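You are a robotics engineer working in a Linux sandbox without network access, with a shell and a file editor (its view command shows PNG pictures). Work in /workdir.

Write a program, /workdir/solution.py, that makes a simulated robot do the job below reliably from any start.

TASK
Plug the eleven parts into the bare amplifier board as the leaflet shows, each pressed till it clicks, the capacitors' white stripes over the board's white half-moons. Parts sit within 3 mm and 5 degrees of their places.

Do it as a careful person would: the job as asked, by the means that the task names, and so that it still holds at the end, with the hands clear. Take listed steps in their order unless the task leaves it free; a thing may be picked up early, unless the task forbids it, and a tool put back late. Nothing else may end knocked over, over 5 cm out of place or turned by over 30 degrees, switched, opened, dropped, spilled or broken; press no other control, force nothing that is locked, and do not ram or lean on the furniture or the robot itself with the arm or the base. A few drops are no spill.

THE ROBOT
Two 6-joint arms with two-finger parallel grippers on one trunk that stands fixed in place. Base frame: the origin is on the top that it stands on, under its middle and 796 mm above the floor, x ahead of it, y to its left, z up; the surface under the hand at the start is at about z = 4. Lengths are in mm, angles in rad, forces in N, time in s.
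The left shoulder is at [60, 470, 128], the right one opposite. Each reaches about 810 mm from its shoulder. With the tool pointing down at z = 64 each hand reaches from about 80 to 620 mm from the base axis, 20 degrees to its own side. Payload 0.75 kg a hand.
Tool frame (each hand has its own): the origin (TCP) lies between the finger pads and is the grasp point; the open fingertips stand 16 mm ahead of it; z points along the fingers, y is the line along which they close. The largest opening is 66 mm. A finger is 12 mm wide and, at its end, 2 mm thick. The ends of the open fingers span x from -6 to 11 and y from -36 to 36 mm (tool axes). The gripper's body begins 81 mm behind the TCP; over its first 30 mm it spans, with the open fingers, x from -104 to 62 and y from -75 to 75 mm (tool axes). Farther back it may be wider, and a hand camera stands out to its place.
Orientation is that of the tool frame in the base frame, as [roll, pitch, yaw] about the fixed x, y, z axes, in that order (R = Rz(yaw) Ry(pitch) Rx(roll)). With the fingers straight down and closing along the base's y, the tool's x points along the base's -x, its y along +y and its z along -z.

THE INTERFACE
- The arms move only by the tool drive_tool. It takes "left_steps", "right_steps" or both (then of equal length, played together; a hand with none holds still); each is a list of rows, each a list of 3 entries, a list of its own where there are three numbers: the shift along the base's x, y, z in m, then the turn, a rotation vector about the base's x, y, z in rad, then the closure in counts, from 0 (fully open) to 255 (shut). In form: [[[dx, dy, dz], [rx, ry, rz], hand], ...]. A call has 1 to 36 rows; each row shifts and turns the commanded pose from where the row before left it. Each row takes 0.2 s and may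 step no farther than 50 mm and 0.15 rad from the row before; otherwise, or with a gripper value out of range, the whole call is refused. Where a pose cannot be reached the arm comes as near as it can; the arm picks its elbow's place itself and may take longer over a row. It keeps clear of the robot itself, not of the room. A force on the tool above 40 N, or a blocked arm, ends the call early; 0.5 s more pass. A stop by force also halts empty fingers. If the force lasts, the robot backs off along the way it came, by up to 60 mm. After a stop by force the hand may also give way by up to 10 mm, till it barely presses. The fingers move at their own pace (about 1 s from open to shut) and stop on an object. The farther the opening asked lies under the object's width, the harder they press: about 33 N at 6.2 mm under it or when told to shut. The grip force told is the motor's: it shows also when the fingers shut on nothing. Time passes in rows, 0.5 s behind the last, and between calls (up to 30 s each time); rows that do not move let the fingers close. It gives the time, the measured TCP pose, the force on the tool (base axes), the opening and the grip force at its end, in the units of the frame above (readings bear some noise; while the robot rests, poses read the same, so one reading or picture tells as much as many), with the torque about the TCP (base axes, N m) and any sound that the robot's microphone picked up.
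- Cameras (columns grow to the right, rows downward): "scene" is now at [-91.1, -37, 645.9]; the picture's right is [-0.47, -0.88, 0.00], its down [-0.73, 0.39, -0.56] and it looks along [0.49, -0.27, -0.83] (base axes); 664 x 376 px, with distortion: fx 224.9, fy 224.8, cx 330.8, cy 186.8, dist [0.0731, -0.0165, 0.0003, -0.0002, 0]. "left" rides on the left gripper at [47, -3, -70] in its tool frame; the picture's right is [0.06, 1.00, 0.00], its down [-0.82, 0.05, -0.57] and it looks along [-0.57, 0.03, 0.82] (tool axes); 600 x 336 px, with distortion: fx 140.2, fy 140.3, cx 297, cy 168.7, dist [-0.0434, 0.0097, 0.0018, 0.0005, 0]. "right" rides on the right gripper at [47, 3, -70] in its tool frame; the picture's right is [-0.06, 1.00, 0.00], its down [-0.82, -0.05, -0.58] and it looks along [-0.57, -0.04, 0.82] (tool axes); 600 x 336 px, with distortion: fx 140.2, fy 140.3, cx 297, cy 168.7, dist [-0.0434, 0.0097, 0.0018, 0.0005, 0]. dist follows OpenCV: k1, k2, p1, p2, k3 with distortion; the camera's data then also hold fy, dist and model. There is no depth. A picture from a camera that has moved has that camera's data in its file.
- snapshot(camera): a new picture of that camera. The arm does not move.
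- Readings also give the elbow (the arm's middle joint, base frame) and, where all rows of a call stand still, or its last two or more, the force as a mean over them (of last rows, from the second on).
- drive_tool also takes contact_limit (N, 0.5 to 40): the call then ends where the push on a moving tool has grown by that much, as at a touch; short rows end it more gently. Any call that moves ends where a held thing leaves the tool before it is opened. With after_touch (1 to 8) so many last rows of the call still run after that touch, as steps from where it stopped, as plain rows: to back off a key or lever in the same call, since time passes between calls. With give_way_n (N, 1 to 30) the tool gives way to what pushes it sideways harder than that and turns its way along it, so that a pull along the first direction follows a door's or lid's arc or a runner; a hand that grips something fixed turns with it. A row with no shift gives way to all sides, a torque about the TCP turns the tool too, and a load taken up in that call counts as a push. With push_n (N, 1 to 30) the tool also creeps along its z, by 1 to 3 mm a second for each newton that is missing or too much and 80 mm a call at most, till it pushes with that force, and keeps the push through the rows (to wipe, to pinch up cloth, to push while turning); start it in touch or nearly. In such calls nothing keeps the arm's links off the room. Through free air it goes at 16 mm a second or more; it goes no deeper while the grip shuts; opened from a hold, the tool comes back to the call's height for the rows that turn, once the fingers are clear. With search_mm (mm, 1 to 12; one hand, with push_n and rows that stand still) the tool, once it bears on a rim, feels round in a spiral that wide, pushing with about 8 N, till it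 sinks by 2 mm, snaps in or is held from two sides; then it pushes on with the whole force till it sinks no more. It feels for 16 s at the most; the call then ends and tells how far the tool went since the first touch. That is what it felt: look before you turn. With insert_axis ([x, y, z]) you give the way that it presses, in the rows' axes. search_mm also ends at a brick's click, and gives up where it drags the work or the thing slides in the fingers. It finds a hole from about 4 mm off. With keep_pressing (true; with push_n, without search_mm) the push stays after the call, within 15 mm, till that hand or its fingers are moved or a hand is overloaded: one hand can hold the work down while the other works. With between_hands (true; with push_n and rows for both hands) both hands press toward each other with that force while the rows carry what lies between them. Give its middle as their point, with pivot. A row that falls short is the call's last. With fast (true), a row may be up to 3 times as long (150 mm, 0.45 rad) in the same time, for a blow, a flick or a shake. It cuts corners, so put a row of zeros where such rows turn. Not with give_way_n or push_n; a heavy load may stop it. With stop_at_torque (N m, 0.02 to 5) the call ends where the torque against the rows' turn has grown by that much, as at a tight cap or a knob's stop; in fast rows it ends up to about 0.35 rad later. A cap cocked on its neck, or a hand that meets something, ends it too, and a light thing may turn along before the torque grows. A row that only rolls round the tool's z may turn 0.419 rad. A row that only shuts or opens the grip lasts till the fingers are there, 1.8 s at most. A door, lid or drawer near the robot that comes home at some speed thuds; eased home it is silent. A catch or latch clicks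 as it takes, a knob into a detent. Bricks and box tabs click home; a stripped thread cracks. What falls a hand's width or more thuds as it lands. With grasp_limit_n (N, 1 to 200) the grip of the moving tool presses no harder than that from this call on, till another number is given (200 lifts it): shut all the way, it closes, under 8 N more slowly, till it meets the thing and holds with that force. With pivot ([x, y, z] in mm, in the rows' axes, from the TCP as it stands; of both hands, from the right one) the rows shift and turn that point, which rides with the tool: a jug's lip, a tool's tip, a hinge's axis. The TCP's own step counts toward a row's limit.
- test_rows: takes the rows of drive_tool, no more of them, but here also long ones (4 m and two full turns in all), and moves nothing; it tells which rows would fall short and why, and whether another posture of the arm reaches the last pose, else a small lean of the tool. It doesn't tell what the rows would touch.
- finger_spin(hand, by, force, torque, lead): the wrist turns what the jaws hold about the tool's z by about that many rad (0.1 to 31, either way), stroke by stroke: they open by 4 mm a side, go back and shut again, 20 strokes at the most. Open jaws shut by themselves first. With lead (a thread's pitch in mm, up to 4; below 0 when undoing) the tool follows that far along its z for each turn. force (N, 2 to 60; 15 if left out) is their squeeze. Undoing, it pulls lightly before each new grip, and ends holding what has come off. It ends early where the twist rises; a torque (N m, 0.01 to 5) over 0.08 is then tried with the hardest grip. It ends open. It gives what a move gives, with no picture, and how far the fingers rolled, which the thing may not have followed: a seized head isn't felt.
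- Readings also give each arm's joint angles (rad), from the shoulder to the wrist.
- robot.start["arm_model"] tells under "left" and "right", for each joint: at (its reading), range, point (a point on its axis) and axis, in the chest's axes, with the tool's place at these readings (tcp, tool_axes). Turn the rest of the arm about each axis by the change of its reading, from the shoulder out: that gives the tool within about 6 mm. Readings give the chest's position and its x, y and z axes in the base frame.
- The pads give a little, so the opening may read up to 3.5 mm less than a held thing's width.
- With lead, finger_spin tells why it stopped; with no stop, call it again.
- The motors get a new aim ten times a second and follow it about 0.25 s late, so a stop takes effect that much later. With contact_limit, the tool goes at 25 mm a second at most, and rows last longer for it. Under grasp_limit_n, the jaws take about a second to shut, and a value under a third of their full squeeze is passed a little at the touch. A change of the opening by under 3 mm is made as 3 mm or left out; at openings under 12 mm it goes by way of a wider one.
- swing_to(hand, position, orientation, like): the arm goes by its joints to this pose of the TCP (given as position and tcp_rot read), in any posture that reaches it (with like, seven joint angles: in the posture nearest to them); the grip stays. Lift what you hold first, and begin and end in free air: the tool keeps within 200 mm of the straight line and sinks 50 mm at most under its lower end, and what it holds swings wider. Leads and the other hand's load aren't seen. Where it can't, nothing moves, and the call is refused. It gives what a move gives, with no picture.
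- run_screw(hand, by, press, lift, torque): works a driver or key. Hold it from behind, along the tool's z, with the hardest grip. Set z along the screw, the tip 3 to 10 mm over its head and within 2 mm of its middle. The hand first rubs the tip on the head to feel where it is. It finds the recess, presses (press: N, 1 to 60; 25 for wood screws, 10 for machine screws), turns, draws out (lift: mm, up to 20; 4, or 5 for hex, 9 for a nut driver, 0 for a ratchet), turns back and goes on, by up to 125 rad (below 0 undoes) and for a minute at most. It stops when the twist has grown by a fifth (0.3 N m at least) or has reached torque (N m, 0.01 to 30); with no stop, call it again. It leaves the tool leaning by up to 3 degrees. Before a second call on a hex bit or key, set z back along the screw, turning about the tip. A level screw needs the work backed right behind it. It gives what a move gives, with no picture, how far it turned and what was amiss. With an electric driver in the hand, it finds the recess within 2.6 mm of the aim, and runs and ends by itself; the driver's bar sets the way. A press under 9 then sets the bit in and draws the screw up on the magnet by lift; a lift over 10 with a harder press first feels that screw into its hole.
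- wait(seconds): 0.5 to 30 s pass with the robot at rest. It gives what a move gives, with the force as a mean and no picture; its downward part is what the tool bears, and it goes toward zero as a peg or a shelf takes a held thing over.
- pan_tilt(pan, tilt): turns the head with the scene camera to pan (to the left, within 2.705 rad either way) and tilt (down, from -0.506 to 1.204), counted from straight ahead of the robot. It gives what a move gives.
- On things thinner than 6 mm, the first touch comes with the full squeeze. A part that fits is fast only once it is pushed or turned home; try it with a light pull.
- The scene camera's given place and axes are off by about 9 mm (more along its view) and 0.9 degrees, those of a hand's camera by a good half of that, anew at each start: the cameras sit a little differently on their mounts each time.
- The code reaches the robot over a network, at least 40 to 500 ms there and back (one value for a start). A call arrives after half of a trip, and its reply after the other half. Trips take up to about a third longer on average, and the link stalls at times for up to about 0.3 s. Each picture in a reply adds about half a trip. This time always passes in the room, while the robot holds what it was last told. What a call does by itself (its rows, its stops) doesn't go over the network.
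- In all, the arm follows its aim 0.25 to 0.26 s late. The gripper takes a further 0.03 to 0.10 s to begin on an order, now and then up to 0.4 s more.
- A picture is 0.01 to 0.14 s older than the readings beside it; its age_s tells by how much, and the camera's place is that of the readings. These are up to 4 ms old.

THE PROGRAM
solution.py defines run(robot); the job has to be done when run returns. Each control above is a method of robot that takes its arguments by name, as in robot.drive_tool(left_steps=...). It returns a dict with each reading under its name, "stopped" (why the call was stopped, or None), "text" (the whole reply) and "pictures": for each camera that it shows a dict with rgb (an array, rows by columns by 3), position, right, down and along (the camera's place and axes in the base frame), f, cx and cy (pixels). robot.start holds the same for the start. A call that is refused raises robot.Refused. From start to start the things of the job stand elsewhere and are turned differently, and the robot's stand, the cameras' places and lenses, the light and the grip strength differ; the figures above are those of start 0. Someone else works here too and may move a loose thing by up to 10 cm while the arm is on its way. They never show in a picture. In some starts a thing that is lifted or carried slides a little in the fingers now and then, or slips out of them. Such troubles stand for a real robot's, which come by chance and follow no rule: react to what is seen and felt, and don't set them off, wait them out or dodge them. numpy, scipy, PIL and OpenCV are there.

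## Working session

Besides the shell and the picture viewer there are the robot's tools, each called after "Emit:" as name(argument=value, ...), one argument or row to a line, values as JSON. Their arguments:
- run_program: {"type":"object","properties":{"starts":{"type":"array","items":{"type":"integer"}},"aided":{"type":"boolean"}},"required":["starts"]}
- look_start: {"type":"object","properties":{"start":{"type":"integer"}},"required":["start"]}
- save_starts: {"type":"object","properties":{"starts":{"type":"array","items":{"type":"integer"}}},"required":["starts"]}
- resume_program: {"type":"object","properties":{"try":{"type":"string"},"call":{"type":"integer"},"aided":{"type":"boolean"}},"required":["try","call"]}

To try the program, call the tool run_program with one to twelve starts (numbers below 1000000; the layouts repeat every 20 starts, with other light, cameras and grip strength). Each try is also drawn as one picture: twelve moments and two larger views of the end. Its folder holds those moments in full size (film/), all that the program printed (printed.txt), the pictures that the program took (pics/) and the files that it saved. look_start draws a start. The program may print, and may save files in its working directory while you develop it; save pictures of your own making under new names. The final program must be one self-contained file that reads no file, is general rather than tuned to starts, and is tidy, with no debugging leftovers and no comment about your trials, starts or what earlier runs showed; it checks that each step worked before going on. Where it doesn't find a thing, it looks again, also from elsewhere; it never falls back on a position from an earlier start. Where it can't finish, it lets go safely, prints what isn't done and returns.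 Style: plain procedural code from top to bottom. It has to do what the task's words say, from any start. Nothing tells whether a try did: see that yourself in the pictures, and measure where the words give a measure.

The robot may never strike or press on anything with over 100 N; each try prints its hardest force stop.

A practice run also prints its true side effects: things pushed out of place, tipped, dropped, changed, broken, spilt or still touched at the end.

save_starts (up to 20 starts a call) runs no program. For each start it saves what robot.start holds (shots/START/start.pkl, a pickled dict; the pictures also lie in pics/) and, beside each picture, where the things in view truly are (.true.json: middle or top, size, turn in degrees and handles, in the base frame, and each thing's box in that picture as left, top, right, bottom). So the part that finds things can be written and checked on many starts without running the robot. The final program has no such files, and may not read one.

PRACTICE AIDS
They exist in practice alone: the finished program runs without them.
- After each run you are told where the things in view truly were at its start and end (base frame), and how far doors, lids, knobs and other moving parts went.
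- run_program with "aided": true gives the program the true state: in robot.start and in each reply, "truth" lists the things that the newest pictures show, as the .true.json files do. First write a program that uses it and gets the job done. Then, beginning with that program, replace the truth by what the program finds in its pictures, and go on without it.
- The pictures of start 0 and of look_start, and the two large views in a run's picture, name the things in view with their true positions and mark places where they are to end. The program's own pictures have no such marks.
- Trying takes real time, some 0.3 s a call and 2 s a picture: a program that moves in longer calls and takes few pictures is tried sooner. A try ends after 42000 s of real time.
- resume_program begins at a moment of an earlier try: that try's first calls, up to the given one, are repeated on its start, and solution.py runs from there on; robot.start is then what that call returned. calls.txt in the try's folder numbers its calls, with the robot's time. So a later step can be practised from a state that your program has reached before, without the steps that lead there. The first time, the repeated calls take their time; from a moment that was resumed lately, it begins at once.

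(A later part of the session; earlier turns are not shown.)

```bash
cd /workdir; cat src/65_handle.py
```

```text
# ---------------------------------------------------------------- taking parts

SHOVE = 21.0  # a third of it is the way up to the touch


def holding(hand):
    return ARM[hand]['held'] is not None


def roomy_opening(part, tool, width):
    """The widest opening, up to well over a part's width, that leaves the fingers clear at a pose."""
    heights = widened(height_map(part), 3)
    rooms = [room for room in (16, 11) if headroom(heights, tool, finger_points(width + room)) > 1]
    return width + max(rooms, default=GRIP_ROOM)


def clamped(hand, form, in_hand):
    """Where the fingers have a part once they have shut on it. Held by its ends, it has its top against one of them."""
    if abs(in_hand[1, 2]) > 0.7:
        side = np.sign(in_hand[1, 2])
        top = (side * apply(in_hand, form['hull'])[:, 1]).max()
        return shift(y=side * ((ARM[hand]['opening'] + PAD_GIVE) / 2 - top)) @ in_hand
    across = in_hand[1, :3] * (1, 1, 0)
    if not form['round']:
        across *= abs(across) == abs(across).max()
    square = pose(rotation=np.cross(in_hand[:3, :3] @ across / np.linalg.norm(across), (0, 1, 0)))
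    in_hand = shift(*CONTACT) @ square @ shift(*-CONTACT) @ in_hand
    in_hand[1, 3] = 0
    return in_hand


def stripe_turn(piece, form, placed):
    """The turn about its axis, in degrees, at which a can's stripe best fits a patch."""
    angles = np.arange(-36, 37, 3)
    gains = np.array([compare(piece, form, placed @ turn('z', angle))[0][0] for angle in angles])
    weights = np.exp((gains - gains.max()) / 10)
    return weights @ angles / weights.sum()


def measure_grip(hand, view, slides=(-4, -2, 2, 4), doubtful=False):
    """Corrects the held part's pose in the fingers from a picture, trying also whether it has slid by so much.

    One picture tells its distance and lean poorly. So it keeps its place along the part's plumb, which is the line of
    sight till the part has borne on something. Its lean changes only in a doubtful grip, where that fits much better.
    """
    part, eye = ARM[hand]['held'], ARM[hand]['eye']
    form, across = part['shape'], np.cross((0, 1, 0), part['plumb'])
    prior = clamped(hand, form, part['in hand'])
    middle = apply(prior, form['middle'])
    piece = patch(dict(view, camera=eye), middle, np.linalg.norm(form['size']) / 2 + 14, shade=0.35)
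    rolled = form['kind'] in STRIPED and not part['straight']

    def best_fit(slides, leans, sliding, tilting):
        starts = [pose(CONTACT + slide * across, (0, lean, 0)) @ shift(*-CONTACT) @ prior
                  for slide, lean in itertools.product(slides, leans)]
        spreads = np.r_[np.diag((0.02, 0.2, 0.02, 0.002, tilting, 0.002)),
                        [(*sliding * across, 0, 0, 0), (0, 0, 0, *prior[:3, 2] * 0.1 * rolled)]]
        placed, verdict = best_match([piece], form, prior, spreads, starts, 0.2)
        return placed, verdict[1] / max(verdict[2], 1)

    placed, misfit = best_fit(slides, [0], 2, 0.001)
    if doubtful:
        leant, less = best_fit((-3, 0, 3), (-0.2, 0, 0.2), 3, 0.15)
        if less < 0.8 * misfit and difference(form, placed, leant)[1] > 0.07:
            placed = leant
    facing = unit(eye[:3, 3] - middle) @ placed[:3, 2]
    if (rolled and facing > 0.9) or (doubtful and form['kind'] in STRIPED and facing > 0.6):
        placed = placed @ turn('z', 0.75 * stripe_turn(piece, form, placed))
    part['in hand'] = placed


def settle(hand, goal, height, depth=0.0):
    """Lowers the tool to a pose, again with a corrected aim while it misses; tells whether it got near.

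    With a depth it aims so far under the pose, to set something down.
    """
    correction, part = np.zeros(3), ARM[hand]['held']
    for gain in (0.7, 0.5, 0.4, 0.3):
        if not lower(hand, shift(*correction) @ goal, height, depth) or ARM[hand]['held'] is not part:
            return False
        miss = apply(tool_pose(hand), CONTACT) - apply(goal, CONTACT)
        if np.hypot(*miss[:2]) < 1.5 and (depth or abs(miss[2]) < 1.5):
            break
        correction -= gain * np.clip(miss, -3, 3) * (1, 1, not depth)
    return np.linalg.norm(miss) < 3 + depth


def approach(part, hand, goal):
    """Brings the open fingers round a part, by way of two looks at it; tells whether they got there."""
    form, fingers = part['shape'], finger_points(ARM[hand]['opening'])
    clear = max(apply(part['pose'], form['hull'])[:, 2].max() - apply(goal, fingers)[:, 2].min(),
                -headroom(widened(height_map(), 3), goal, fingers))
    if not travel(hand, over(hand, goal, clear + 20)):
        return False
    for height in (clear + 6, None):
        before = part['pose'] @ shift(*form['middle'])
        if not refit(part, [look(hand)]):
            return False
        yaw = twist(part['pose'] @ inverse(before))[5]
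        goal = pose(middle_of(part), (0, 0, yaw)) @ shift(*-before[:3, 3]) @ goal
        if height is not None:
            follow(hand, line(hand, shift(z=height) @ goal), 12)
    return settle(hand, goal, clear + 1)


def pick(part, hand, grasp, width):
    """Takes a part by a grasp and lifts it; tells whether the hand holds it."""
    form = part['shape']
    call_up(hand)
    set_opening(hand, roomy_opening(part, part['pose'] @ grasp, width))
    if approach(part, hand, part['pose'] @ grasp):
        placed, stands = part['pose'], [stand for stand in WORLD['stands'] if lies_on(stand, middle_of(part))]
        part['straight'] = part['straight'] and upright(placed) and len(stands) > 0
        if part['straight'] and form['round']:
            placed = placed @ turn('z', (heading(inverse(placed) @ stands[0]['pose']) + 90) % 180 - 90)
        set_opening(hand, 0)
        endwise = abs(grasp[2, 1]) > 0.7  # then a finger may get between the pins
        least, most = (-PIN_LENGTH - 1.7, 3.5) if endwise else (-1.7, 1.7)
        if least < ARM[hand]['opening'] + PAD_GIVE - width < most:
            part['in hand'] = clamped(hand, form, inverse(tool_pose(hand)) @ placed)
            part['plumb'] = unit(CONTACT - ARM[hand]['eye'][:3, 3])
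            part.update(pose=None, site=None, failed=[], inspected=False, balked=False)
            part['visited'].append(placed)
            ARM[hand]['held'] = part
            rise(hand)
            return holding(hand)
        set_opening(hand, max(width, ARM[hand]['opening']) + GRIP_ROOM)
    part['failed'].append((hand, grasp))
    part['sure'] = False
    rise(hand)
    return False


def shove(fixture, side):
    """Pushes a stand or the board's holder a little way with the shut fingertips, from its side at this angle.

    The aim leads the tool by 12 mm at most, so the soft arm gives up where something holds against it.
    """
    frame = fixture['pose'] @ turn('z', side)
    edge, away = apply(turn('z', -side), fixture['shape']['hull'])[:, 0].max(), -frame[:3, 0]
    options = corners(range(-45, 46, 15), range(0, 360, 90), (0, -20, 20))
    goals = np.array([frame @ shift(edge + 12, along, -6) @ attitude(yaw) @ turn('y', pitch) @ shift(*-TIP)
                      for along, yaw, pitch in options])
    costs = np.array([awkwardness(hand, goals) for hand in HANDS])
    costs += (options[:, 0] / 40) ** 2 + abs(options[:, 2]) / 100
    costs += crowding(goals, np.full(len(goals), -GRIP_ROOM), clearance_maps(None))
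    if costs.min() > 4:
        return
    which, index = np.unravel_index(np.argmin(costs), costs.shape)
    hand, goal, gone = HANDS[which], goals[index], 0.0
    call_up(hand)
    set_opening(hand, 0)
    if travel(hand, over(hand, goal, 25)) and settle(hand, goal, 12):
        for _ in range(6):
            follow(hand, line(hand, shift(*away * min(gone + 12, SHOVE + 4)) @ goal), 4.5)
            before, gone = gone, (tool_pose(hand) - goal)[:3, 3] @ away
            if not before + 1 < gone < SHOVE - 2:
                break
        follow(hand, line(hand, shift(*away * (gone - 4)) @ goal), 4.5)
    rise(hand)


def make_room(part):
    """Pushes off the holder and the stands where they hem a part in, twice each at most; tells whether it did."""
    pushed = False
    for number, fixture in enumerate(fixtures()):
        x, y, _ = apply(inverse(fixture['pose']), middle_of(part))
        beyond = np.abs((x, y)) - fixture['shape']['hull'].max(0)[:2]
        if 0 < beyond.max() < 28 and WORLD['shoves'].count(number) < 2:
            WORLD['shoves'].append(number)
            shove(fixture, 90 * np.sign(y) if beyond[1] > beyond[0] else 180 * (x < 0))
            part['failed'], WORLD['stale'], pushed = [], True, True
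    return pushed


# ---------------------------------------------------------------- placing parts

POKES = 7
POKE_FORCE = 10
# The pins of these parts stick from the mouth of their holes on; the others drop in loosely.
TIGHT = ('relay', 'film capacitor', 'blue capacitor', 'tall capacitor')
PRESS_FORCES = (16, 21, 26, 30, 34, 42)


def let_go(hand):
    """Opens the fingers without a load on them, and lifts the hand clear."""
    part = ARM[hand]['held']
    bear(hand, CONTACT, 0)
    part['pose'], ARM[hand]['held'] = tool_pose(hand) @ part['in hand'], None
    width = ARM[hand]['opening'] + PAD_GIVE
    set_opening(hand, min(roomy_opening(part, tool_pose(hand), width), width + 11))
    rise(hand)


def set_aside(hand):
    """Lays the held part on a free spot of the table, whichever way it is held."""
    part = ARM[hand]['held']
    for spot in sorted(table_spots(widened(height_map(), 12)), key=lambda spot: -spot[1] * SIDE[hand]):
        goal = shift(*spot) @ DOWN
        goal[2, 3] += spot[2] - apply(goal, hand_points(hand))[:, 2].min()
        if holding(hand) and travel(hand, over(hand, goal, 20)):
            lower(hand, goal, 3, 4)
            break
    if holding(hand):
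        let_go(hand)
    part.update(sure=False, straight=False)


def tool_at(hand, place, offset=np.eye(4)):
    return place_pose(place) @ offset @ inverse(ARM[hand]['held']['in hand'])


def clearance(hand, place):
    """The height of the held part's pins over the top of a place."""
    return apply(tool_pose(hand) @ ARM[hand]['held']['in hand'], (0, 0, -PIN_LENGTH))[2] - place_pose(place)[2, 3]


def check_aim(hand, place, reach):
    """Measures the grip and the place in a new picture; tells whether the place was found."""
    view = look(hand)
    measure_grip(hand, view, [slide for slide in (-4, -2, 2, 4) if abs(slide) < reach])
    if place['kind'] == 'board':
        return track_board(view, reach)
    return place['kind'] == 'table' or track_stand(place['stand'], view, place_pose(place)[:3, 3])


def hover(hand, place):
    return travel(hand, over(hand, tool_at(hand, place), 30)) and holding(hand)


def push(hand, place, force):
    """Pushes the held part down; gives how far it sank."""
    part, before = ARM[hand]['held'], clearance(hand, place)
    bear(hand, part['in hand'][:3, 3], force)
    return before - clearance(hand, place) if holding(hand) else 0.0


def poke(hand, place, offset, height=2.5):
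    """Sets the held part's pins down at an offset (x, y and yaw) from a place. Gives the offset as it came out."""
    part = ARM[hand]['held']
    lower(hand, tool_at(hand, place, pose((*offset[:2], PIN_LENGTH), (0, 0, offset[2]))), height, 1)
    landed = inverse(place_pose(place)) @ tool_pose(hand) @ part['in hand']
    if holding(hand):
        push(hand, place, POKE_FORCE)
    ARM[hand]['touch'] = tool_pose(hand)
    return np.r_[apply(landed, (0, 0, -PIN_LENGTH))[:2], np.radians(heading(landed))]


def chances(form, place, misses, softness):
    """How likely the pins are to go in where they miss their place by so much in x, y and yaw."""
    across = abs(misses[..., 0]) + abs(misses[..., 2]) * form['tips'][1, 1]
    distance = np.hypot(across, misses[..., 1]) if place['kind'] == 'board' else across - 0.4
    return 0.45 - 0.45 * np.tanh((distance - 0.9) / softness)


def touch_off(hand, place):
    """Sets the pins down beside their place, which tells how far they stand out of the hand. Gives the miss, or None.

    A height that is far from the one expected is tried again on the other side.
    """
    part, heights = ARM[hand]['held'], widened(height_map(), 1.5)
    points = np.r_[finger_points(ARM[hand]['opening']), apply(part['in hand'], part['shape']['body'])]
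    reach, touches = 4.2 if place['kind'] == 'board' else 5.5, []
    for aside in sorted((reach, -reach), key=lambda x: -headroom(heights, tool_at(hand, place, shift(x)), points)):
        miss = poke(hand, place, (aside, 0, 0), 4) - (aside, 0, 0)
        for _ in range(3):
            if not holding(hand) or clearance(hand, place) > -1.3 or push(hand, place, POKE_FORCE) < 0.7:
                break
        if not holding(hand):
            return None
        touches.append((clearance(hand, place), miss, tool_pose(hand)))
        if abs(touches[-1][0]) < 2.2:
            break
    excess, miss, tool = min(touches, key=lambda touch: abs(touch[0]))
    if not (-11 if abs(touches[0][0] - touches[-1][0]) < 1 else -5.5) < excess < 14:
        return None
    part.update({'in hand': inverse(tool) @ shift(z=-excess) @ tool @ part['in hand'], 'plumb': tool[2, :3]})
    return miss


def anchored(hand, force):
    """Twists the held part to and fro under a push; tells whether it resists as pins in their holes do."""
    part, torques = ARM[hand]['held'], []
    lever = part['shape']['tips'][1, 1]
    for share in (1, -2, 1):
        bear(hand, part['in hand'][:3, 3], force, share * 20 / lever, steady=True)
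        torques.append(ARM[hand]['torque'])
    return holding(hand) and torques[1] - torques[0] > 0.021 * lever


def work_in(hand, place, rim):
    """Works pins that seem to have caught further in, too gently to slide in the grip; tells whether they are in."""
    snaps, tight = WORLD['snaps'], ARM[hand]['held']['shape']['kind'] in TIGHT

    def sunk():
        return rim - clearance(hand, place) if holding(hand) else 0.0

    def push_on(force):
        while holding(hand) and WORLD['snaps'] == snaps and sunk() < 2.8 and push(hand, place, force) > 0.4:
            pass

    push_on(14)
    if tight and holding(hand) and sunk() < 2.8:
        caught = anchored(hand, 15)
        push_on(17)
        return sunk() > (0.8 if caught else 2.2)
    return sunk() > 2.8


def feel_in(hand, place):
    """Pokes the held part's pins at their holes or slot till they sink in; tells whether they did.

    Each poke goes where the holes most likely are, given the spots at which the pins have met the rim.
    """
    part, snaps, on_board = ARM[hand]['held'], WORLD['snaps'], place['kind'] == 'board'
    miss = touch_off(hand, place)
    if miss is None or WORLD['snaps'] > snaps:
        return WORLD['snaps'] > snaps
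    check_aim(hand, place, 3)
    rims, correction = [0.0], -0.5 * miss
    swivel = 0.01 if not part['shape']['round'] else 0.08 if part['balked'] else 0.01 if part['straight'] else 0.04
    spreads = np.array((0.5 if on_board else 1.2, 0.5, swivel)) * (1.5 if part['balked'] else 1)
    spots = np.random.default_rng(0).standard_t(3, (1500, 3)) * spreads
    weights = np.ones(len(spots))
    for _ in range(POKES):
        target = spots[np.argmax(chances(part['shape'], place, spots[:300, None] - spots, 0.7) @ weights)]
        landed = poke(hand, place, target + correction)
        if not holding(hand):
            return False
        sunk = np.median(rims) - clearance(hand, place)
        if sunk > (2.8 if on_board else 1.6) or (on_board and sunk > 0.55 and work_in(hand, place, np.median(rims))):
            return True
        if not holding(hand):
            return False
        rims += [clearance(hand, place)] if sunk < 0.55 else []
        weights *= 1 - chances(part['shape'], place, landed - spots, 0.3) * (1 if sunk < 0.55 else 0.5)
        correction += (target - landed) * max(1 / (len(rims) + 1), 0.2)
    return False


def press(hand, point, forces, lowest):
    """Pushes a point of the tool down till there is a click, harder each time that it stalls.

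    It gives up under a level, and where the point is led aside, as by a part that tips.
    """
    snaps, start = WORLD['snaps'], apply(tool_pose(hand), point)
    for force in forces:
        for _ in range(4):
            before = apply(tool_pose(hand), point)
            astray = before[2] < lowest or np.hypot(*(before - start)[:2]) > 4.2
            if WORLD['snaps'] > snaps or astray or not bear(hand, point, force, steady=True):
                return
            if before[2] - apply(tool_pose(hand), point)[2] < 0.6:
                break


def put(hand, place):
    """Brings the held part to a place and lets go of it there; tells whether that was done."""
    part, snaps, pops = ARM[hand]['held'], WORLD['snaps'], WORLD['pops']
    on_board, standing = place['kind'] == 'board', place['kind'] in ('board', 'slot')
    if not hover(hand, place):
        return False
    if not check_aim(hand, place, 12):
        if not (on_board and locate_board(hand) and holding(hand) and hover(hand, place)):
            WORLD['stale'] = True
            return False
    down = feel_in(hand, place) if standing else settle(hand, tool_at(hand, place), 3, 4)
    if down and standing and WORLD['snaps'] == snaps:
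        press(hand, part['in hand'][:3, 3], PRESS_FORCES[:4] if on_board else [7], place_pose(place)[2, 3] - 1.5)
    if down and on_board and holding(hand) and WORLD['snaps'] == snaps and part['shape']['kind'] in STRIPED:
        down = anchored(hand, POKE_FORCE) or WORLD['snaps'] > snaps
    if not (down and holding(hand)):
        rise(hand)
        if holding(hand):
            part['balked'] = standing
            measure_grip(hand, look(hand), doubtful=standing)
        return False
    let_go(hand)
    part.update(site=place.get('site'), fast=on_board and WORLD['snaps'] - snaps > WORLD['pops'] - pops, sure=standing)
    if on_board:
        part['pose'] = place_pose(place)
    elif standing:
        part['sure'] = refit(part, [look(hand)])
    return True


def press_on_top(part, forces=PRESS_FORCES):
    """Presses a part that stands in its holes with a fingertip on each side of its pins; tells whether it clicked.

    Where the fingertips meet nothing, the part counts as lost.
    """
    hand, top, snaps = 'right', shift(z=part['shape']['size'][2]), WORLD['snaps']
    stance = part['shape']['size'][0] - 8
    tools = np.array([attitude(yaw, pitch) @ shift(*-TIP) for yaw in range(-180, 180, 30) for pitch in (0, -12, 12)])
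    goals = part['pose'] @ top @ tools
    costs = awkwardness(hand, goals) + crowding(goals, np.full(len(goals), stance), clearance_maps(part))
    tool = tools[np.argmin(costs + 10 * goals[:, 2, 2] + 0.6 * tools[:, 1, 1] ** 2)]
    call_up(hand)
    set_opening(hand, stance)
    if not travel(hand, over(hand, part['pose'] @ top @ tool, 25)):
        return False
    track_board(look(hand), 12)
    seated = part['pose'] @ top
    settle(hand, shift(z=7) @ seated @ tool, 3)
    for level in (3.5, 1, -1.5, -4):
        follow(hand, line(hand, shift(z=level) @ seated @ tool), 4.5)
        height = apply(tool_pose(hand), TIP)[2] - seated[2, 3]
        if height > level + 1.3:
            break
    ARM[hand]['touch'] = tool_pose(hand)
    if WORLD['snaps'] == snaps and -2.5 < height < 8:
        press(hand, TIP, (8, *forces), seated[2, 3] - 2.5)
    elif WORLD['snaps'] == snaps:
        part.update(pose=None, site=None, fast=False)
        WORLD['stale'] = True
    rise(hand)
    return WORLD['snaps'] > snaps


def lean_of(part, view):
    """The turn about the level axes, in degrees, by which a plugged part leans in a picture, or None."""
    form, found = part['shape'], board_in_view(view, 12)
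    if found is None:
        return None
    view = dict(view, camera=WORLD['board'] @ found[0])
    pieces = patches([view], middle_of(part), np.linalg.norm(form['size']) / 2 + 10, 1, resting_parts(part))
    if not pieces:
        return None
    height = form['middle'][2]
    spreads = np.r_[np.diag((0.3, 0.3, 0.3, 0.002, 0.002, 0.02)),
                    np.array([(0, -height, 0, 1, 0, 0), (height, 0, 0, 0, 1, 0)]) * 0.07]
    starts = [part['pose'] @ turn(axis, angle) for axis in 'xy' for angle in (-6, 6)]
    fitted = best_match(pieces, form, part['pose'], spreads, starts, 0.2)[0]
    return np.degrees(twist(inverse(part['pose']) @ fitted)[3:5])
```

```bash
cd /workdir; cat src/20_move.py; cat devlog.py; cat build.sh
```

```text
# ---------------------------------------------------------------- moving

DRIFT_LIMIT = 6  # moving calls after which the motors' aim is set anew


def listen(reply):
    """Counts the clicks of parts that go home and of parts that come out."""
    for sound in ('snap', 'pop'):
        WORLD[sound + 's'] += sound in str(reply.get('heard'))
    return reply


def read(reply):
    """Takes over the readings of a reply."""
    for hand in HANDS:
        matrix = pose(reply[hand + '_position'], Rotation.from_euler('xyz', reply[hand + '_tcp_rot']).as_rotvec())
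        ARM[hand].update(joints=backward(hand, matrix), opening=reply[hand + '_opening'],
                         torque=reply[hand + '_moment'][2])
    return listen(reply)


def swing(hand, aim):
    """Sends the motors' aim straight to these joint angles, which also undoes the drift that rows leave in it."""
    goal, mirror, robot = forward(hand, aim), -SIDE[hand], WORLD['robot']
    like = np.insert(aim * [mirror, 1, 1, mirror, 1, mirror], 2, 0)
    try:
        reply = read(robot.swing_to(hand=hand, position=goal[:3, 3].tolist(), like=like.tolist(),
                                    orientation=Rotation.from_matrix(goal[:3, :3]).as_euler('xyz').tolist()))
    except robot.Refused:
        return
    ARM[hand].update(aim=aim, sides=np.zeros(6), drift=0)
    take_note(hand, reply)


def take_note(hand, reply):
    """Notes where a move was stopped, and where the held part was lost on the way."""
    arm = ARM[hand]
    if reply['stopped']:
        arm.update(aim=arm['joints'].copy(), sides=np.zeros(6), drift=DRIFT_LIMIT)
    if arm['held'] is not None and (arm['opening'] < 7 or 'left the tool' in str(reply['stopped'])):
        arm['held'], WORLD['stale'] = None, True


def drive(hand, aims, speed=40.0, rest=1):
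    """Sends the motors' aim through these joint angles, at so many mm a row, and rests for some rows.

    Like the moves that build on it, it tells whether it ran to its end.
    """
    arm = ARM[hand]
    rows, last = [], forward(hand, arm['aim'])
    for aim in (aim for aim in aims if np.isfinite(aim).all()):
        change = aim - arm['aim']
        length = np.linalg.norm(forward(hand, aim)[:3, 3] - last[:3, 3])
        count = int(max(length / speed, np.linalg.norm(change) / min(0.12, speed / 200))) + 1
        while True:
            poses = [last] + [forward(hand, arm['aim'] + change * (k + 1) / count) for k in range(count)]
            steps = [(b[:3, 3] - a[:3, 3], twist(b @ inverse(a))[3:]) for a, b in zip(poses, poses[1:])]
            if all(np.linalg.norm(move) < 49 and np.linalg.norm(spin) < 0.147 for move, spin in steps):
                break
            count += 1
        rows += [[(move / 1000).tolist(), spin.tolist(), arm['closure']] for move, spin in steps]
        arm['aim'], last = aim, poses[-1]
    arm['drift'] += len(rows) > 0
    rows += [[[0, 0, 0], [0, 0, 0], arm['closure']]] * rest
    for first in range(0, len(rows), 36):
        reply = read(WORLD['robot'].drive_tool(**{hand + '_steps': rows[first:first + 36]}))
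        take_note(hand, reply)
        if reply['stopped']:
            return False
    return True


def play(joints):
    return JOINT_PLAY[0] + JOINT_PLAY[1] * abs(loads(joints))


def motor_aim(joints, sides):
    """The aim at which the joints come to rest at these angles, when they turn to these sides."""
    return joints - JOINT_DROOP * loads(joints) + sides * play(joints)


def follow(hand, path, speed=40.0, rest=1):
    """Takes the joints through a path."""
    arm = ARM[hand]
    aims, last = [], arm['joints']
    for joints in filter(reachable, path):
        sides = np.where(abs(joints - last) > 0.0004, np.sign(joints - last), arm['sides'])
        if speed < 30 and np.any(sides != arm['sides']):
            aims.append(motor_aim(last, sides))
        aims.append(motor_aim(joints, sides))
        arm['sides'], last = sides, joints
    return drive(hand, aims, speed, rest)


def line(hand, goal, start=None):
    """Joint angles along the straight way to a pose."""
    start = tool_pose(hand) if start is None else start
    step = twist(inverse(start) @ goal)
    count = int(max(np.linalg.norm(step[:3]) / 20, np.linalg.norm(step[3:]) / 0.1)) + 1
    return joints_for(hand, np.array([blend(start, goal, (k + 1) / count) for k in range(count)]))


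def lower(hand, goal, height, depth):
    """Takes the tool to a height over a pose, and lowers it through that pose to a depth under it.

    Each joint is first turned back past its play, so that it comes from the same side every time.
    """
    if tool_pose(hand)[2, 3] > goal[2, 3] + height + 10:
        follow(hand, line(hand, shift(z=height + 4) @ goal), 10, rest=0)
    high, near, deep = joints_for(hand, np.array([shift(z=z) @ goal for z in (height + 2, height, -depth)]))
    sides = ARM[hand]['sides'] = np.where(deep > near - 0.0002, 1, -1)
    back = motor_aim(high - 0.003 * sides, -sides)
    return drive(hand, [back, back, motor_aim(near, sides), motor_aim(deep, sides)], 4.5)


def bear(hand, point, force, twisted=0.0, steady=False):
    """Has a point of the tool push straight down with a force; with no force the joints go slack where they are.

    The tool may also be twisted about the vertical by so many degrees. The soft arm sinks at a slant; a steady push
    aims against that, and back to where the tool first touched.
    """
    tool, joints = tool_pose(hand), ARM[hand]['joints']
    spot = apply(tool, point)
    levers = np.array([apply(tool_pose(hand, joints + step), point) - spot for step in np.eye(6) * 1e-4]) * 1e4
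    give = -levers[:, 2] / JOINT_STIFFNESS
    slant = give @ levers / (give @ levers)[2]
    aside = np.clip(apply(ARM[hand]['touch'], point) - spot + 1.5 * slant, -2, 2)[:2] if steady else (0, 0)
    moved = shift(*aside) @ shift(*spot) @ turn('z', twisted) @ shift(*-spot) @ tool
    joints = joints + joints_for(hand, moved) - joints_for(hand, tool)
    sides = ARM[hand]['sides'] = np.clip(force * give / play(joints), -1, 1)
    return drive(hand, [motor_aim(joints, sides) + force * give], 6)


def set_opening(hand, opening):
    ARM[hand]['closure'] = int(round(np.clip(255 * (1 - opening / WIDEST), 0, 255)))
    return drive(hand, [])


# ---------------------------------------------------------------- keeping clear

CELL = 1.5
MAP_ORIGIN = np.array([0.0, -660.0])
MAP_SHAPE = (440, 880)


def cells(points):
    return (np.asarray(points)[..., :2] - MAP_ORIGIN) / CELL


def raise_map(heights, points):
    """Enters a convex thing into a height map."""
    outline = cv2.convexHull(np.round(cells(points)[:, ::-1] * 16).astype(np.int32))
    mask = cv2.fillConvexPoly(np.zeros(MAP_SHAPE, np.uint8), outline, 1, shift=4) > 0
    heights[mask] = np.maximum(heights[mask], points[:, 2].max())


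def headroom(heights, poses, points):
    """The least height of the points over the map, for one pose or an array of poses."""
    world = (poses[..., :3, :3] @ points.T + poses[..., :3, 3:]).astype(np.float32)
    rows = np.clip((world[..., 0, :] - MAP_ORIGIN[0]) / CELL + 0.5, 0, MAP_SHAPE[0] - 1).astype(int)
    columns = np.clip((world[..., 1, :] - MAP_ORIGIN[1]) / CELL + 0.5, 0, MAP_SHAPE[1] - 1).astype(int)
    return (world[..., 2, :] - heights[rows, columns]).min(-1)


def disc(radius):
    return cv2.getStructuringElement(cv2.MORPH_ELLIPSE, (2 * radius + 1,) * 2)


def widened(heights, margin):
    return (cv2.dilate if margin > 0 else cv2.erode)(heights, disc(int(round(abs(margin) / CELL))))


def hand_points(hand):
    """Points on the gripper and on what it holds."""
    points = [finger_points(ARM[hand]['opening']), BODY_POINTS]
    part = ARM[hand]['held']
    if part is not None:
        points.append(apply(part['in hand'], part['shape']['hull']))
    return np.concatenate(points)


def route(hand, goal):
    """A path of joint angles to a pose that keeps well above everything, or None."""
    heights, points = widened(height_map(), 10), hand_points(hand)
    start, best = tool_pose(hand), None
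    for lift, back in ((0, 0), (25, 0), (50, 0), (80, 0), (50, 50), (80, 50), (80, 110), (130, 110)):
        level = min(start[2, 3], goal[2, 3]) + lift
        raised = [shift(-back, 0, max(0, level - end[2, 3])) @ end for end in (start, goal)]
        stops = [joints_for(hand, end) for end in raised]
        if not reachable(np.array(stops)).all():
            continue
        count = int(np.abs(stops[1] - stops[0]).max() / 0.04) + 2
        between = np.array([tool_pose(hand, joints) for joints in np.linspace(*stops, count)])
        room = headroom(heights, between, points).min()
        path = list(line(hand, raised[0])) if np.abs(raised[0] - start).max() > 1 else []
        path += [stops[1]] + (list(line(hand, goal, raised[1])) if np.abs(raised[1] - goal).max() > 1 else [])
        if np.isfinite(path).all() and (best is None or room > best[0]):
            best = room, path
            if room > 12:
                break
    return best[1] if best is not None and best[0] > 4 else None


def travel(hand, goal):
    """Goes to a pose through free air, by way of the parking pose if need be; tells whether it got there."""
    path = route(hand, goal)
    if path is None and not np.array_equal(goal, parking_pose(hand)) and park(hand):
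        path = route(hand, goal)
    if path is None or not follow(hand, path, rest=2):
        return False
    if ARM[hand]['drift'] >= DRIFT_LIMIT or abs(ARM[hand]['joints'] - path[-1]).max() > 0.03:
        swing(hand, ARM[hand]['aim'])
    return True


def over(hand, goal, least):
    """The pose over a goal, by so many mm at least, at which the hand is clear of everything."""
    needed = 14 - headroom(widened(height_map(), 10), goal, hand_points(hand))
    options = [shift(z=height) @ goal for height in np.linspace(max(needed, least), least, 5)]
    return next((option for option in options if reachable(joints_for(hand, option), 0.02)), options[-1])


def rise(hand, least=20.0):
    """Takes a hand straight up into free air."""
    follow(hand, line(hand, over(hand, tool_pose(hand), least)), 12)


def parking_pose(hand):
    return shift(210, 350 * SIDE[hand], 230) @ DOWN


def park(hand):
    return travel(hand, parking_pose(hand))


import pickle, time, traceback, sys as _sys
CAP = 2300
DEV = {'clock': 0, 'n': 0, 'depth': 0}
def tilts():
    tr=DEV['last'].get('truth')
    if not tr: return ''
    things=tr if isinstance(tr,list) else tr['things']
    DEV['b']=next((np.array(t['centre']) for t in things if 'bare amp' in t['name']),DEV.get('b',np.zeros(3)))
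    return ' '.join('%s%st%s'%(t['name'][0],(np.array(t['centre'])-DEV['b']).round(),t['tilt']) for t in things if 'striped' in t['name'] and abs(t['centre'][1]-DEV['b'][1])<80 and abs(t['centre'][0]-DEV['b'][0])<55)
class Logged:
    def __init__(s,robot):
        s.r=robot; s.start=robot.start; s.Refused=robot.Refused; s.f=open('log.pkl','wb')
    def __getattr__(s,n):
        def call(**k):
            o=getattr(s.r,n)(**k); DEV['n']+=1; DEV['clock']=o.get('clock',DEV['clock']); DEV['last']=o
            pickle.dump((n,k,dict(o)),s.f); s.f.flush()
            h='left' if 'left_steps' in k else 'right'
            if DEV['clock']>CAP: raise KeyboardInterrupt
            if o.get('stopped') or o.get('heard'): note('   !!',h,o.get('heard'),str(o.get('stopped'))[:110],o.get('the %s tool went since the first touch'%h,''))
            elif 'search_mm' in k: note('   !! search ended',o.get('the %s tool went since the first touch'%h,''))
            return o
        return call
def note(*a):
    with open('trace.txt','a') as f: print('%3d %6.1f'%(DEV['n'],DEV['clock']),' '*DEV['depth'],*a,file=f)
def brief(x):
    if isinstance(x,np.ndarray) and x.shape==(4,4): return 'T%s/%d/%d'%(x[:3,3].round(1),np.degrees(np.arccos(np.clip(x[2,2],-1,1))),heading(x))
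    if isinstance(x,np.ndarray): return str(x.round(2)) if x.size<8 else 'arr'
    if isinstance(x,dict):
        if 'site' in x and 'shape' in x: return x['shape']['kind'][:5]+'@'+(brief(x['pose']) if x['pose'] is not None else 'None')+('' if x.get('sure') else '?')
        if 'remaining' in x: return x['kind']+brief(place_pose(x))
        if 'grasp' in x: return 'plan(%.2f %s w%.0f)'%(x['cost'],x['hand'],x['width'])
        if 'text' in x: return ''
        return 'view' if 'rgb' in x else 'dict'
    if isinstance(x,(list,tuple)): return '['+' '.join(brief(y) for y in x[:3])+']' if len(x)<4 else '[%d]'%len(x)
    if isinstance(x,(float,np.floating)): return '%.2f'%x
    return str(x)
def snap_state(tag):
    def slim(d): return {k:v for k,v in d.items() if k not in ('robot','rays','heights')}
    pickle.dump((tag,DEV['n'],{h:slim(ARM[h]) for h in HANDS},slim(WORLD),WORLD['heights'].astype(np.float16) if tag in('fill',) else None),DEV['states']); DEV['states'].flush()
def wrap(name,pre=False,extra=None,state=False):
    f=globals()[name]
    def g(*a,**k):
        if state: snap_state(name)
        if pre: note('>',name,*map(brief,a))
        before=extra(None,*a) if extra else None
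        DEV['depth']+=1
        try: r=f(*a,**k)
        except Exception:
            if name=='fill': note(traceback.format_exc())
            raise
        finally: DEV['depth']-=1
        note('<' if pre else '-',name,*(map(brief,a) if not pre else ()),'=',brief(r),extra([before],*a) if extra else '')
        return r
    globals()[name]=g
def delta(a,b): t=twist(b@inverse(a)); return '%s %s'%((b[:3,3]-a[:3,3]).round(1),np.degrees(t[3:]).round(1))
WORDS={'terminal':'terminal','relay':'relay','film capacitor':'film','choke':'choke','blue capacitor':'short blue','tall capacitor':'tall','cooler':'cooling','transformer':'transformer'}
def truth(part,T):
    try:
        tr=DEV['last'].get('truth')
        if not tr: return ''
        things=tr if isinstance(tr,list) else tr['things']
        for t in things:
            if 'bare amp' in t['name']: DEV['off']=np.array(t['centre'])+(0,0,9)-WORLD['board'][:3,3]
        mid=apply(T,(0,0,(part['shape']['size'][2]-6)/2))+DEV.get('off',0)
        c=[t for t in things if WORDS[part['shape']['kind']] in t['name']]
        if not c: return 'TR none'
        t=min(c,key=lambda t:np.linalg.norm(np.array(t['centre'])-mid))
        return 'TR d%s yaw %.0f (%.0f) tilt %s/%.0f'%((np.array(t['centre'])-mid).round(1),(t['yaw']+90-heading(T)+90)%180-90,t['yaw'],t['tilt'],np.degrees(np.arccos(np.clip(T[2,2],-1,1))))
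    except Exception as e: return 'TRERR '+repr(e)+str(tr)[:200]
def x_grip(b,h,*a):
    p=ARM[h]['held']
    return p['in hand'].copy() if b is None else delta(b[0],p['in hand'])+' op %.1f '%ARM[h]['opening']+DEV.get('verdict','')+' '+truth(p,tool_pose(h)@p['in hand'])
def x_refit(b,p,*a): return p['pose'].copy() if b is None else (delta(b[0],p['pose']) +truth(p,p['pose']) if p['pose'] is not None else '')+DEV.get('verdict','')
def x_board(b,*a): return WORLD['board'].copy() if b is None else delta(b[0],WORLD['board'])
def x_stand(b,s,*a): return s['pose'].copy() if b is None else delta(b[0],s['pose'])
def x_tool(b,h,point,*a):
    if b is None: return apply(tool_pose(h),point)
    return 'moved %s F %s yaw %.1f Mz %.2f'%((apply(tool_pose(h),point)-b[0]).round(1),DEV['last'][h+'_force'],heading(tool_pose(h)),ARM[h]['torque'])+' '+tilts()
def x_poke(b,h,place,off,*a):
    if b is None: return ARM[h]['held']
    T=tool_pose(h); Pl=place_pose(place); tx=(inverse(Pl)@T)[:2,0]
    return 'z %.1f F %s toolx %s'%((T@b[0]['in hand'])[2,3]-Pl[2,3],DEV['last'][h+'_force'],tx.round(1))
_lower=lower
def lower(h,goal,height,depth):
    r=_lower(h,goal,height,depth)
    if depth!=1 or ARM[h]['held'] is None: note('  lower miss',(apply(tool_pose(h),CONTACT)-apply(goal,CONTACT)).round(1),DEV['last'][h+'_force'])
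    return r
def x_open(b,h,*a): return '' if b is None else 'op %.1f'%ARM[h]['opening']
def x_part(b,p,*a): return '' if b is None else brief(p)+' merit %.2f'%p.get('merit',0)
def x_stock(b,*a): return '' if b is None else ''.join('\n           '+brief(p)+' %.2f'%p.get('merit',0) for p in WORLD['parts'] if not p['fast'])
_match=match
def match(*a,**k):
    r=_match(*a,**k); v=r[1]; DEV['verdict0']=DEV.get('verdict',''); DEV['verdict']=' g%.2f m%.2f n%d'%(v[0]/max(v[2],1),v[1]/max(v[2],1),v[2]); return r
_travel=travel
def travel(hand,goal,*a):
    r=_travel(hand,goal,*a)
    if not r: note('   travel failed',hand,brief(goal))
    return r
wrap('fill',True,state=True); wrap('pick',True,state=True); wrap('put',True,state=True); wrap('press_on_top',True); wrap('look_round',True,state=True); wrap('inspect',False,x_part,True); wrap('set_aside',True); wrap('shove',True)
wrap('measure_grip',extra=x_grip,state=True); wrap('refit',extra=x_refit,state=True); wrap('track_board',extra=x_board,state=True); wrap('track_stand',extra=x_stand,state=True)
wrap('bear',extra=x_tool); wrap('lean_of',extra=lambda b,*a: tilts() if b else '',state=True); wrap('work_in'); wrap('anchored'); wrap('poke',extra=x_poke); wrap('plan'); wrap('take_stock',extra=x_stock,state=True); wrap('set_opening',extra=x_open);  wrap('locate_board')
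job=run
def run(robot):
    np.set_printoptions(precision=2,suppress=True,linewidth=200)
    DEV['states']=open('states.pkl','wb'); t=time.process_time()
    try: job(Logged(robot))
    except KeyboardInterrupt: print('cap')
    except Exception: note(traceback.format_exc()); print(traceback.format_exc()[-300:])
    note('cpu',time.process_time()-t); print('fast',sum(p['fast'] for p in WORLD['parts']),int(DEV['clock']))
#!/bin/bash
# usage: build.sh [extra files]  (dev build)
cd /workdir; cat src/[0-8]*.py devlog.py "$@" > solution.py; python -m pyflakes solution.py 2>/dev/null; python -c "import solution"; cat src/[0-8]*.py > plain.py
```

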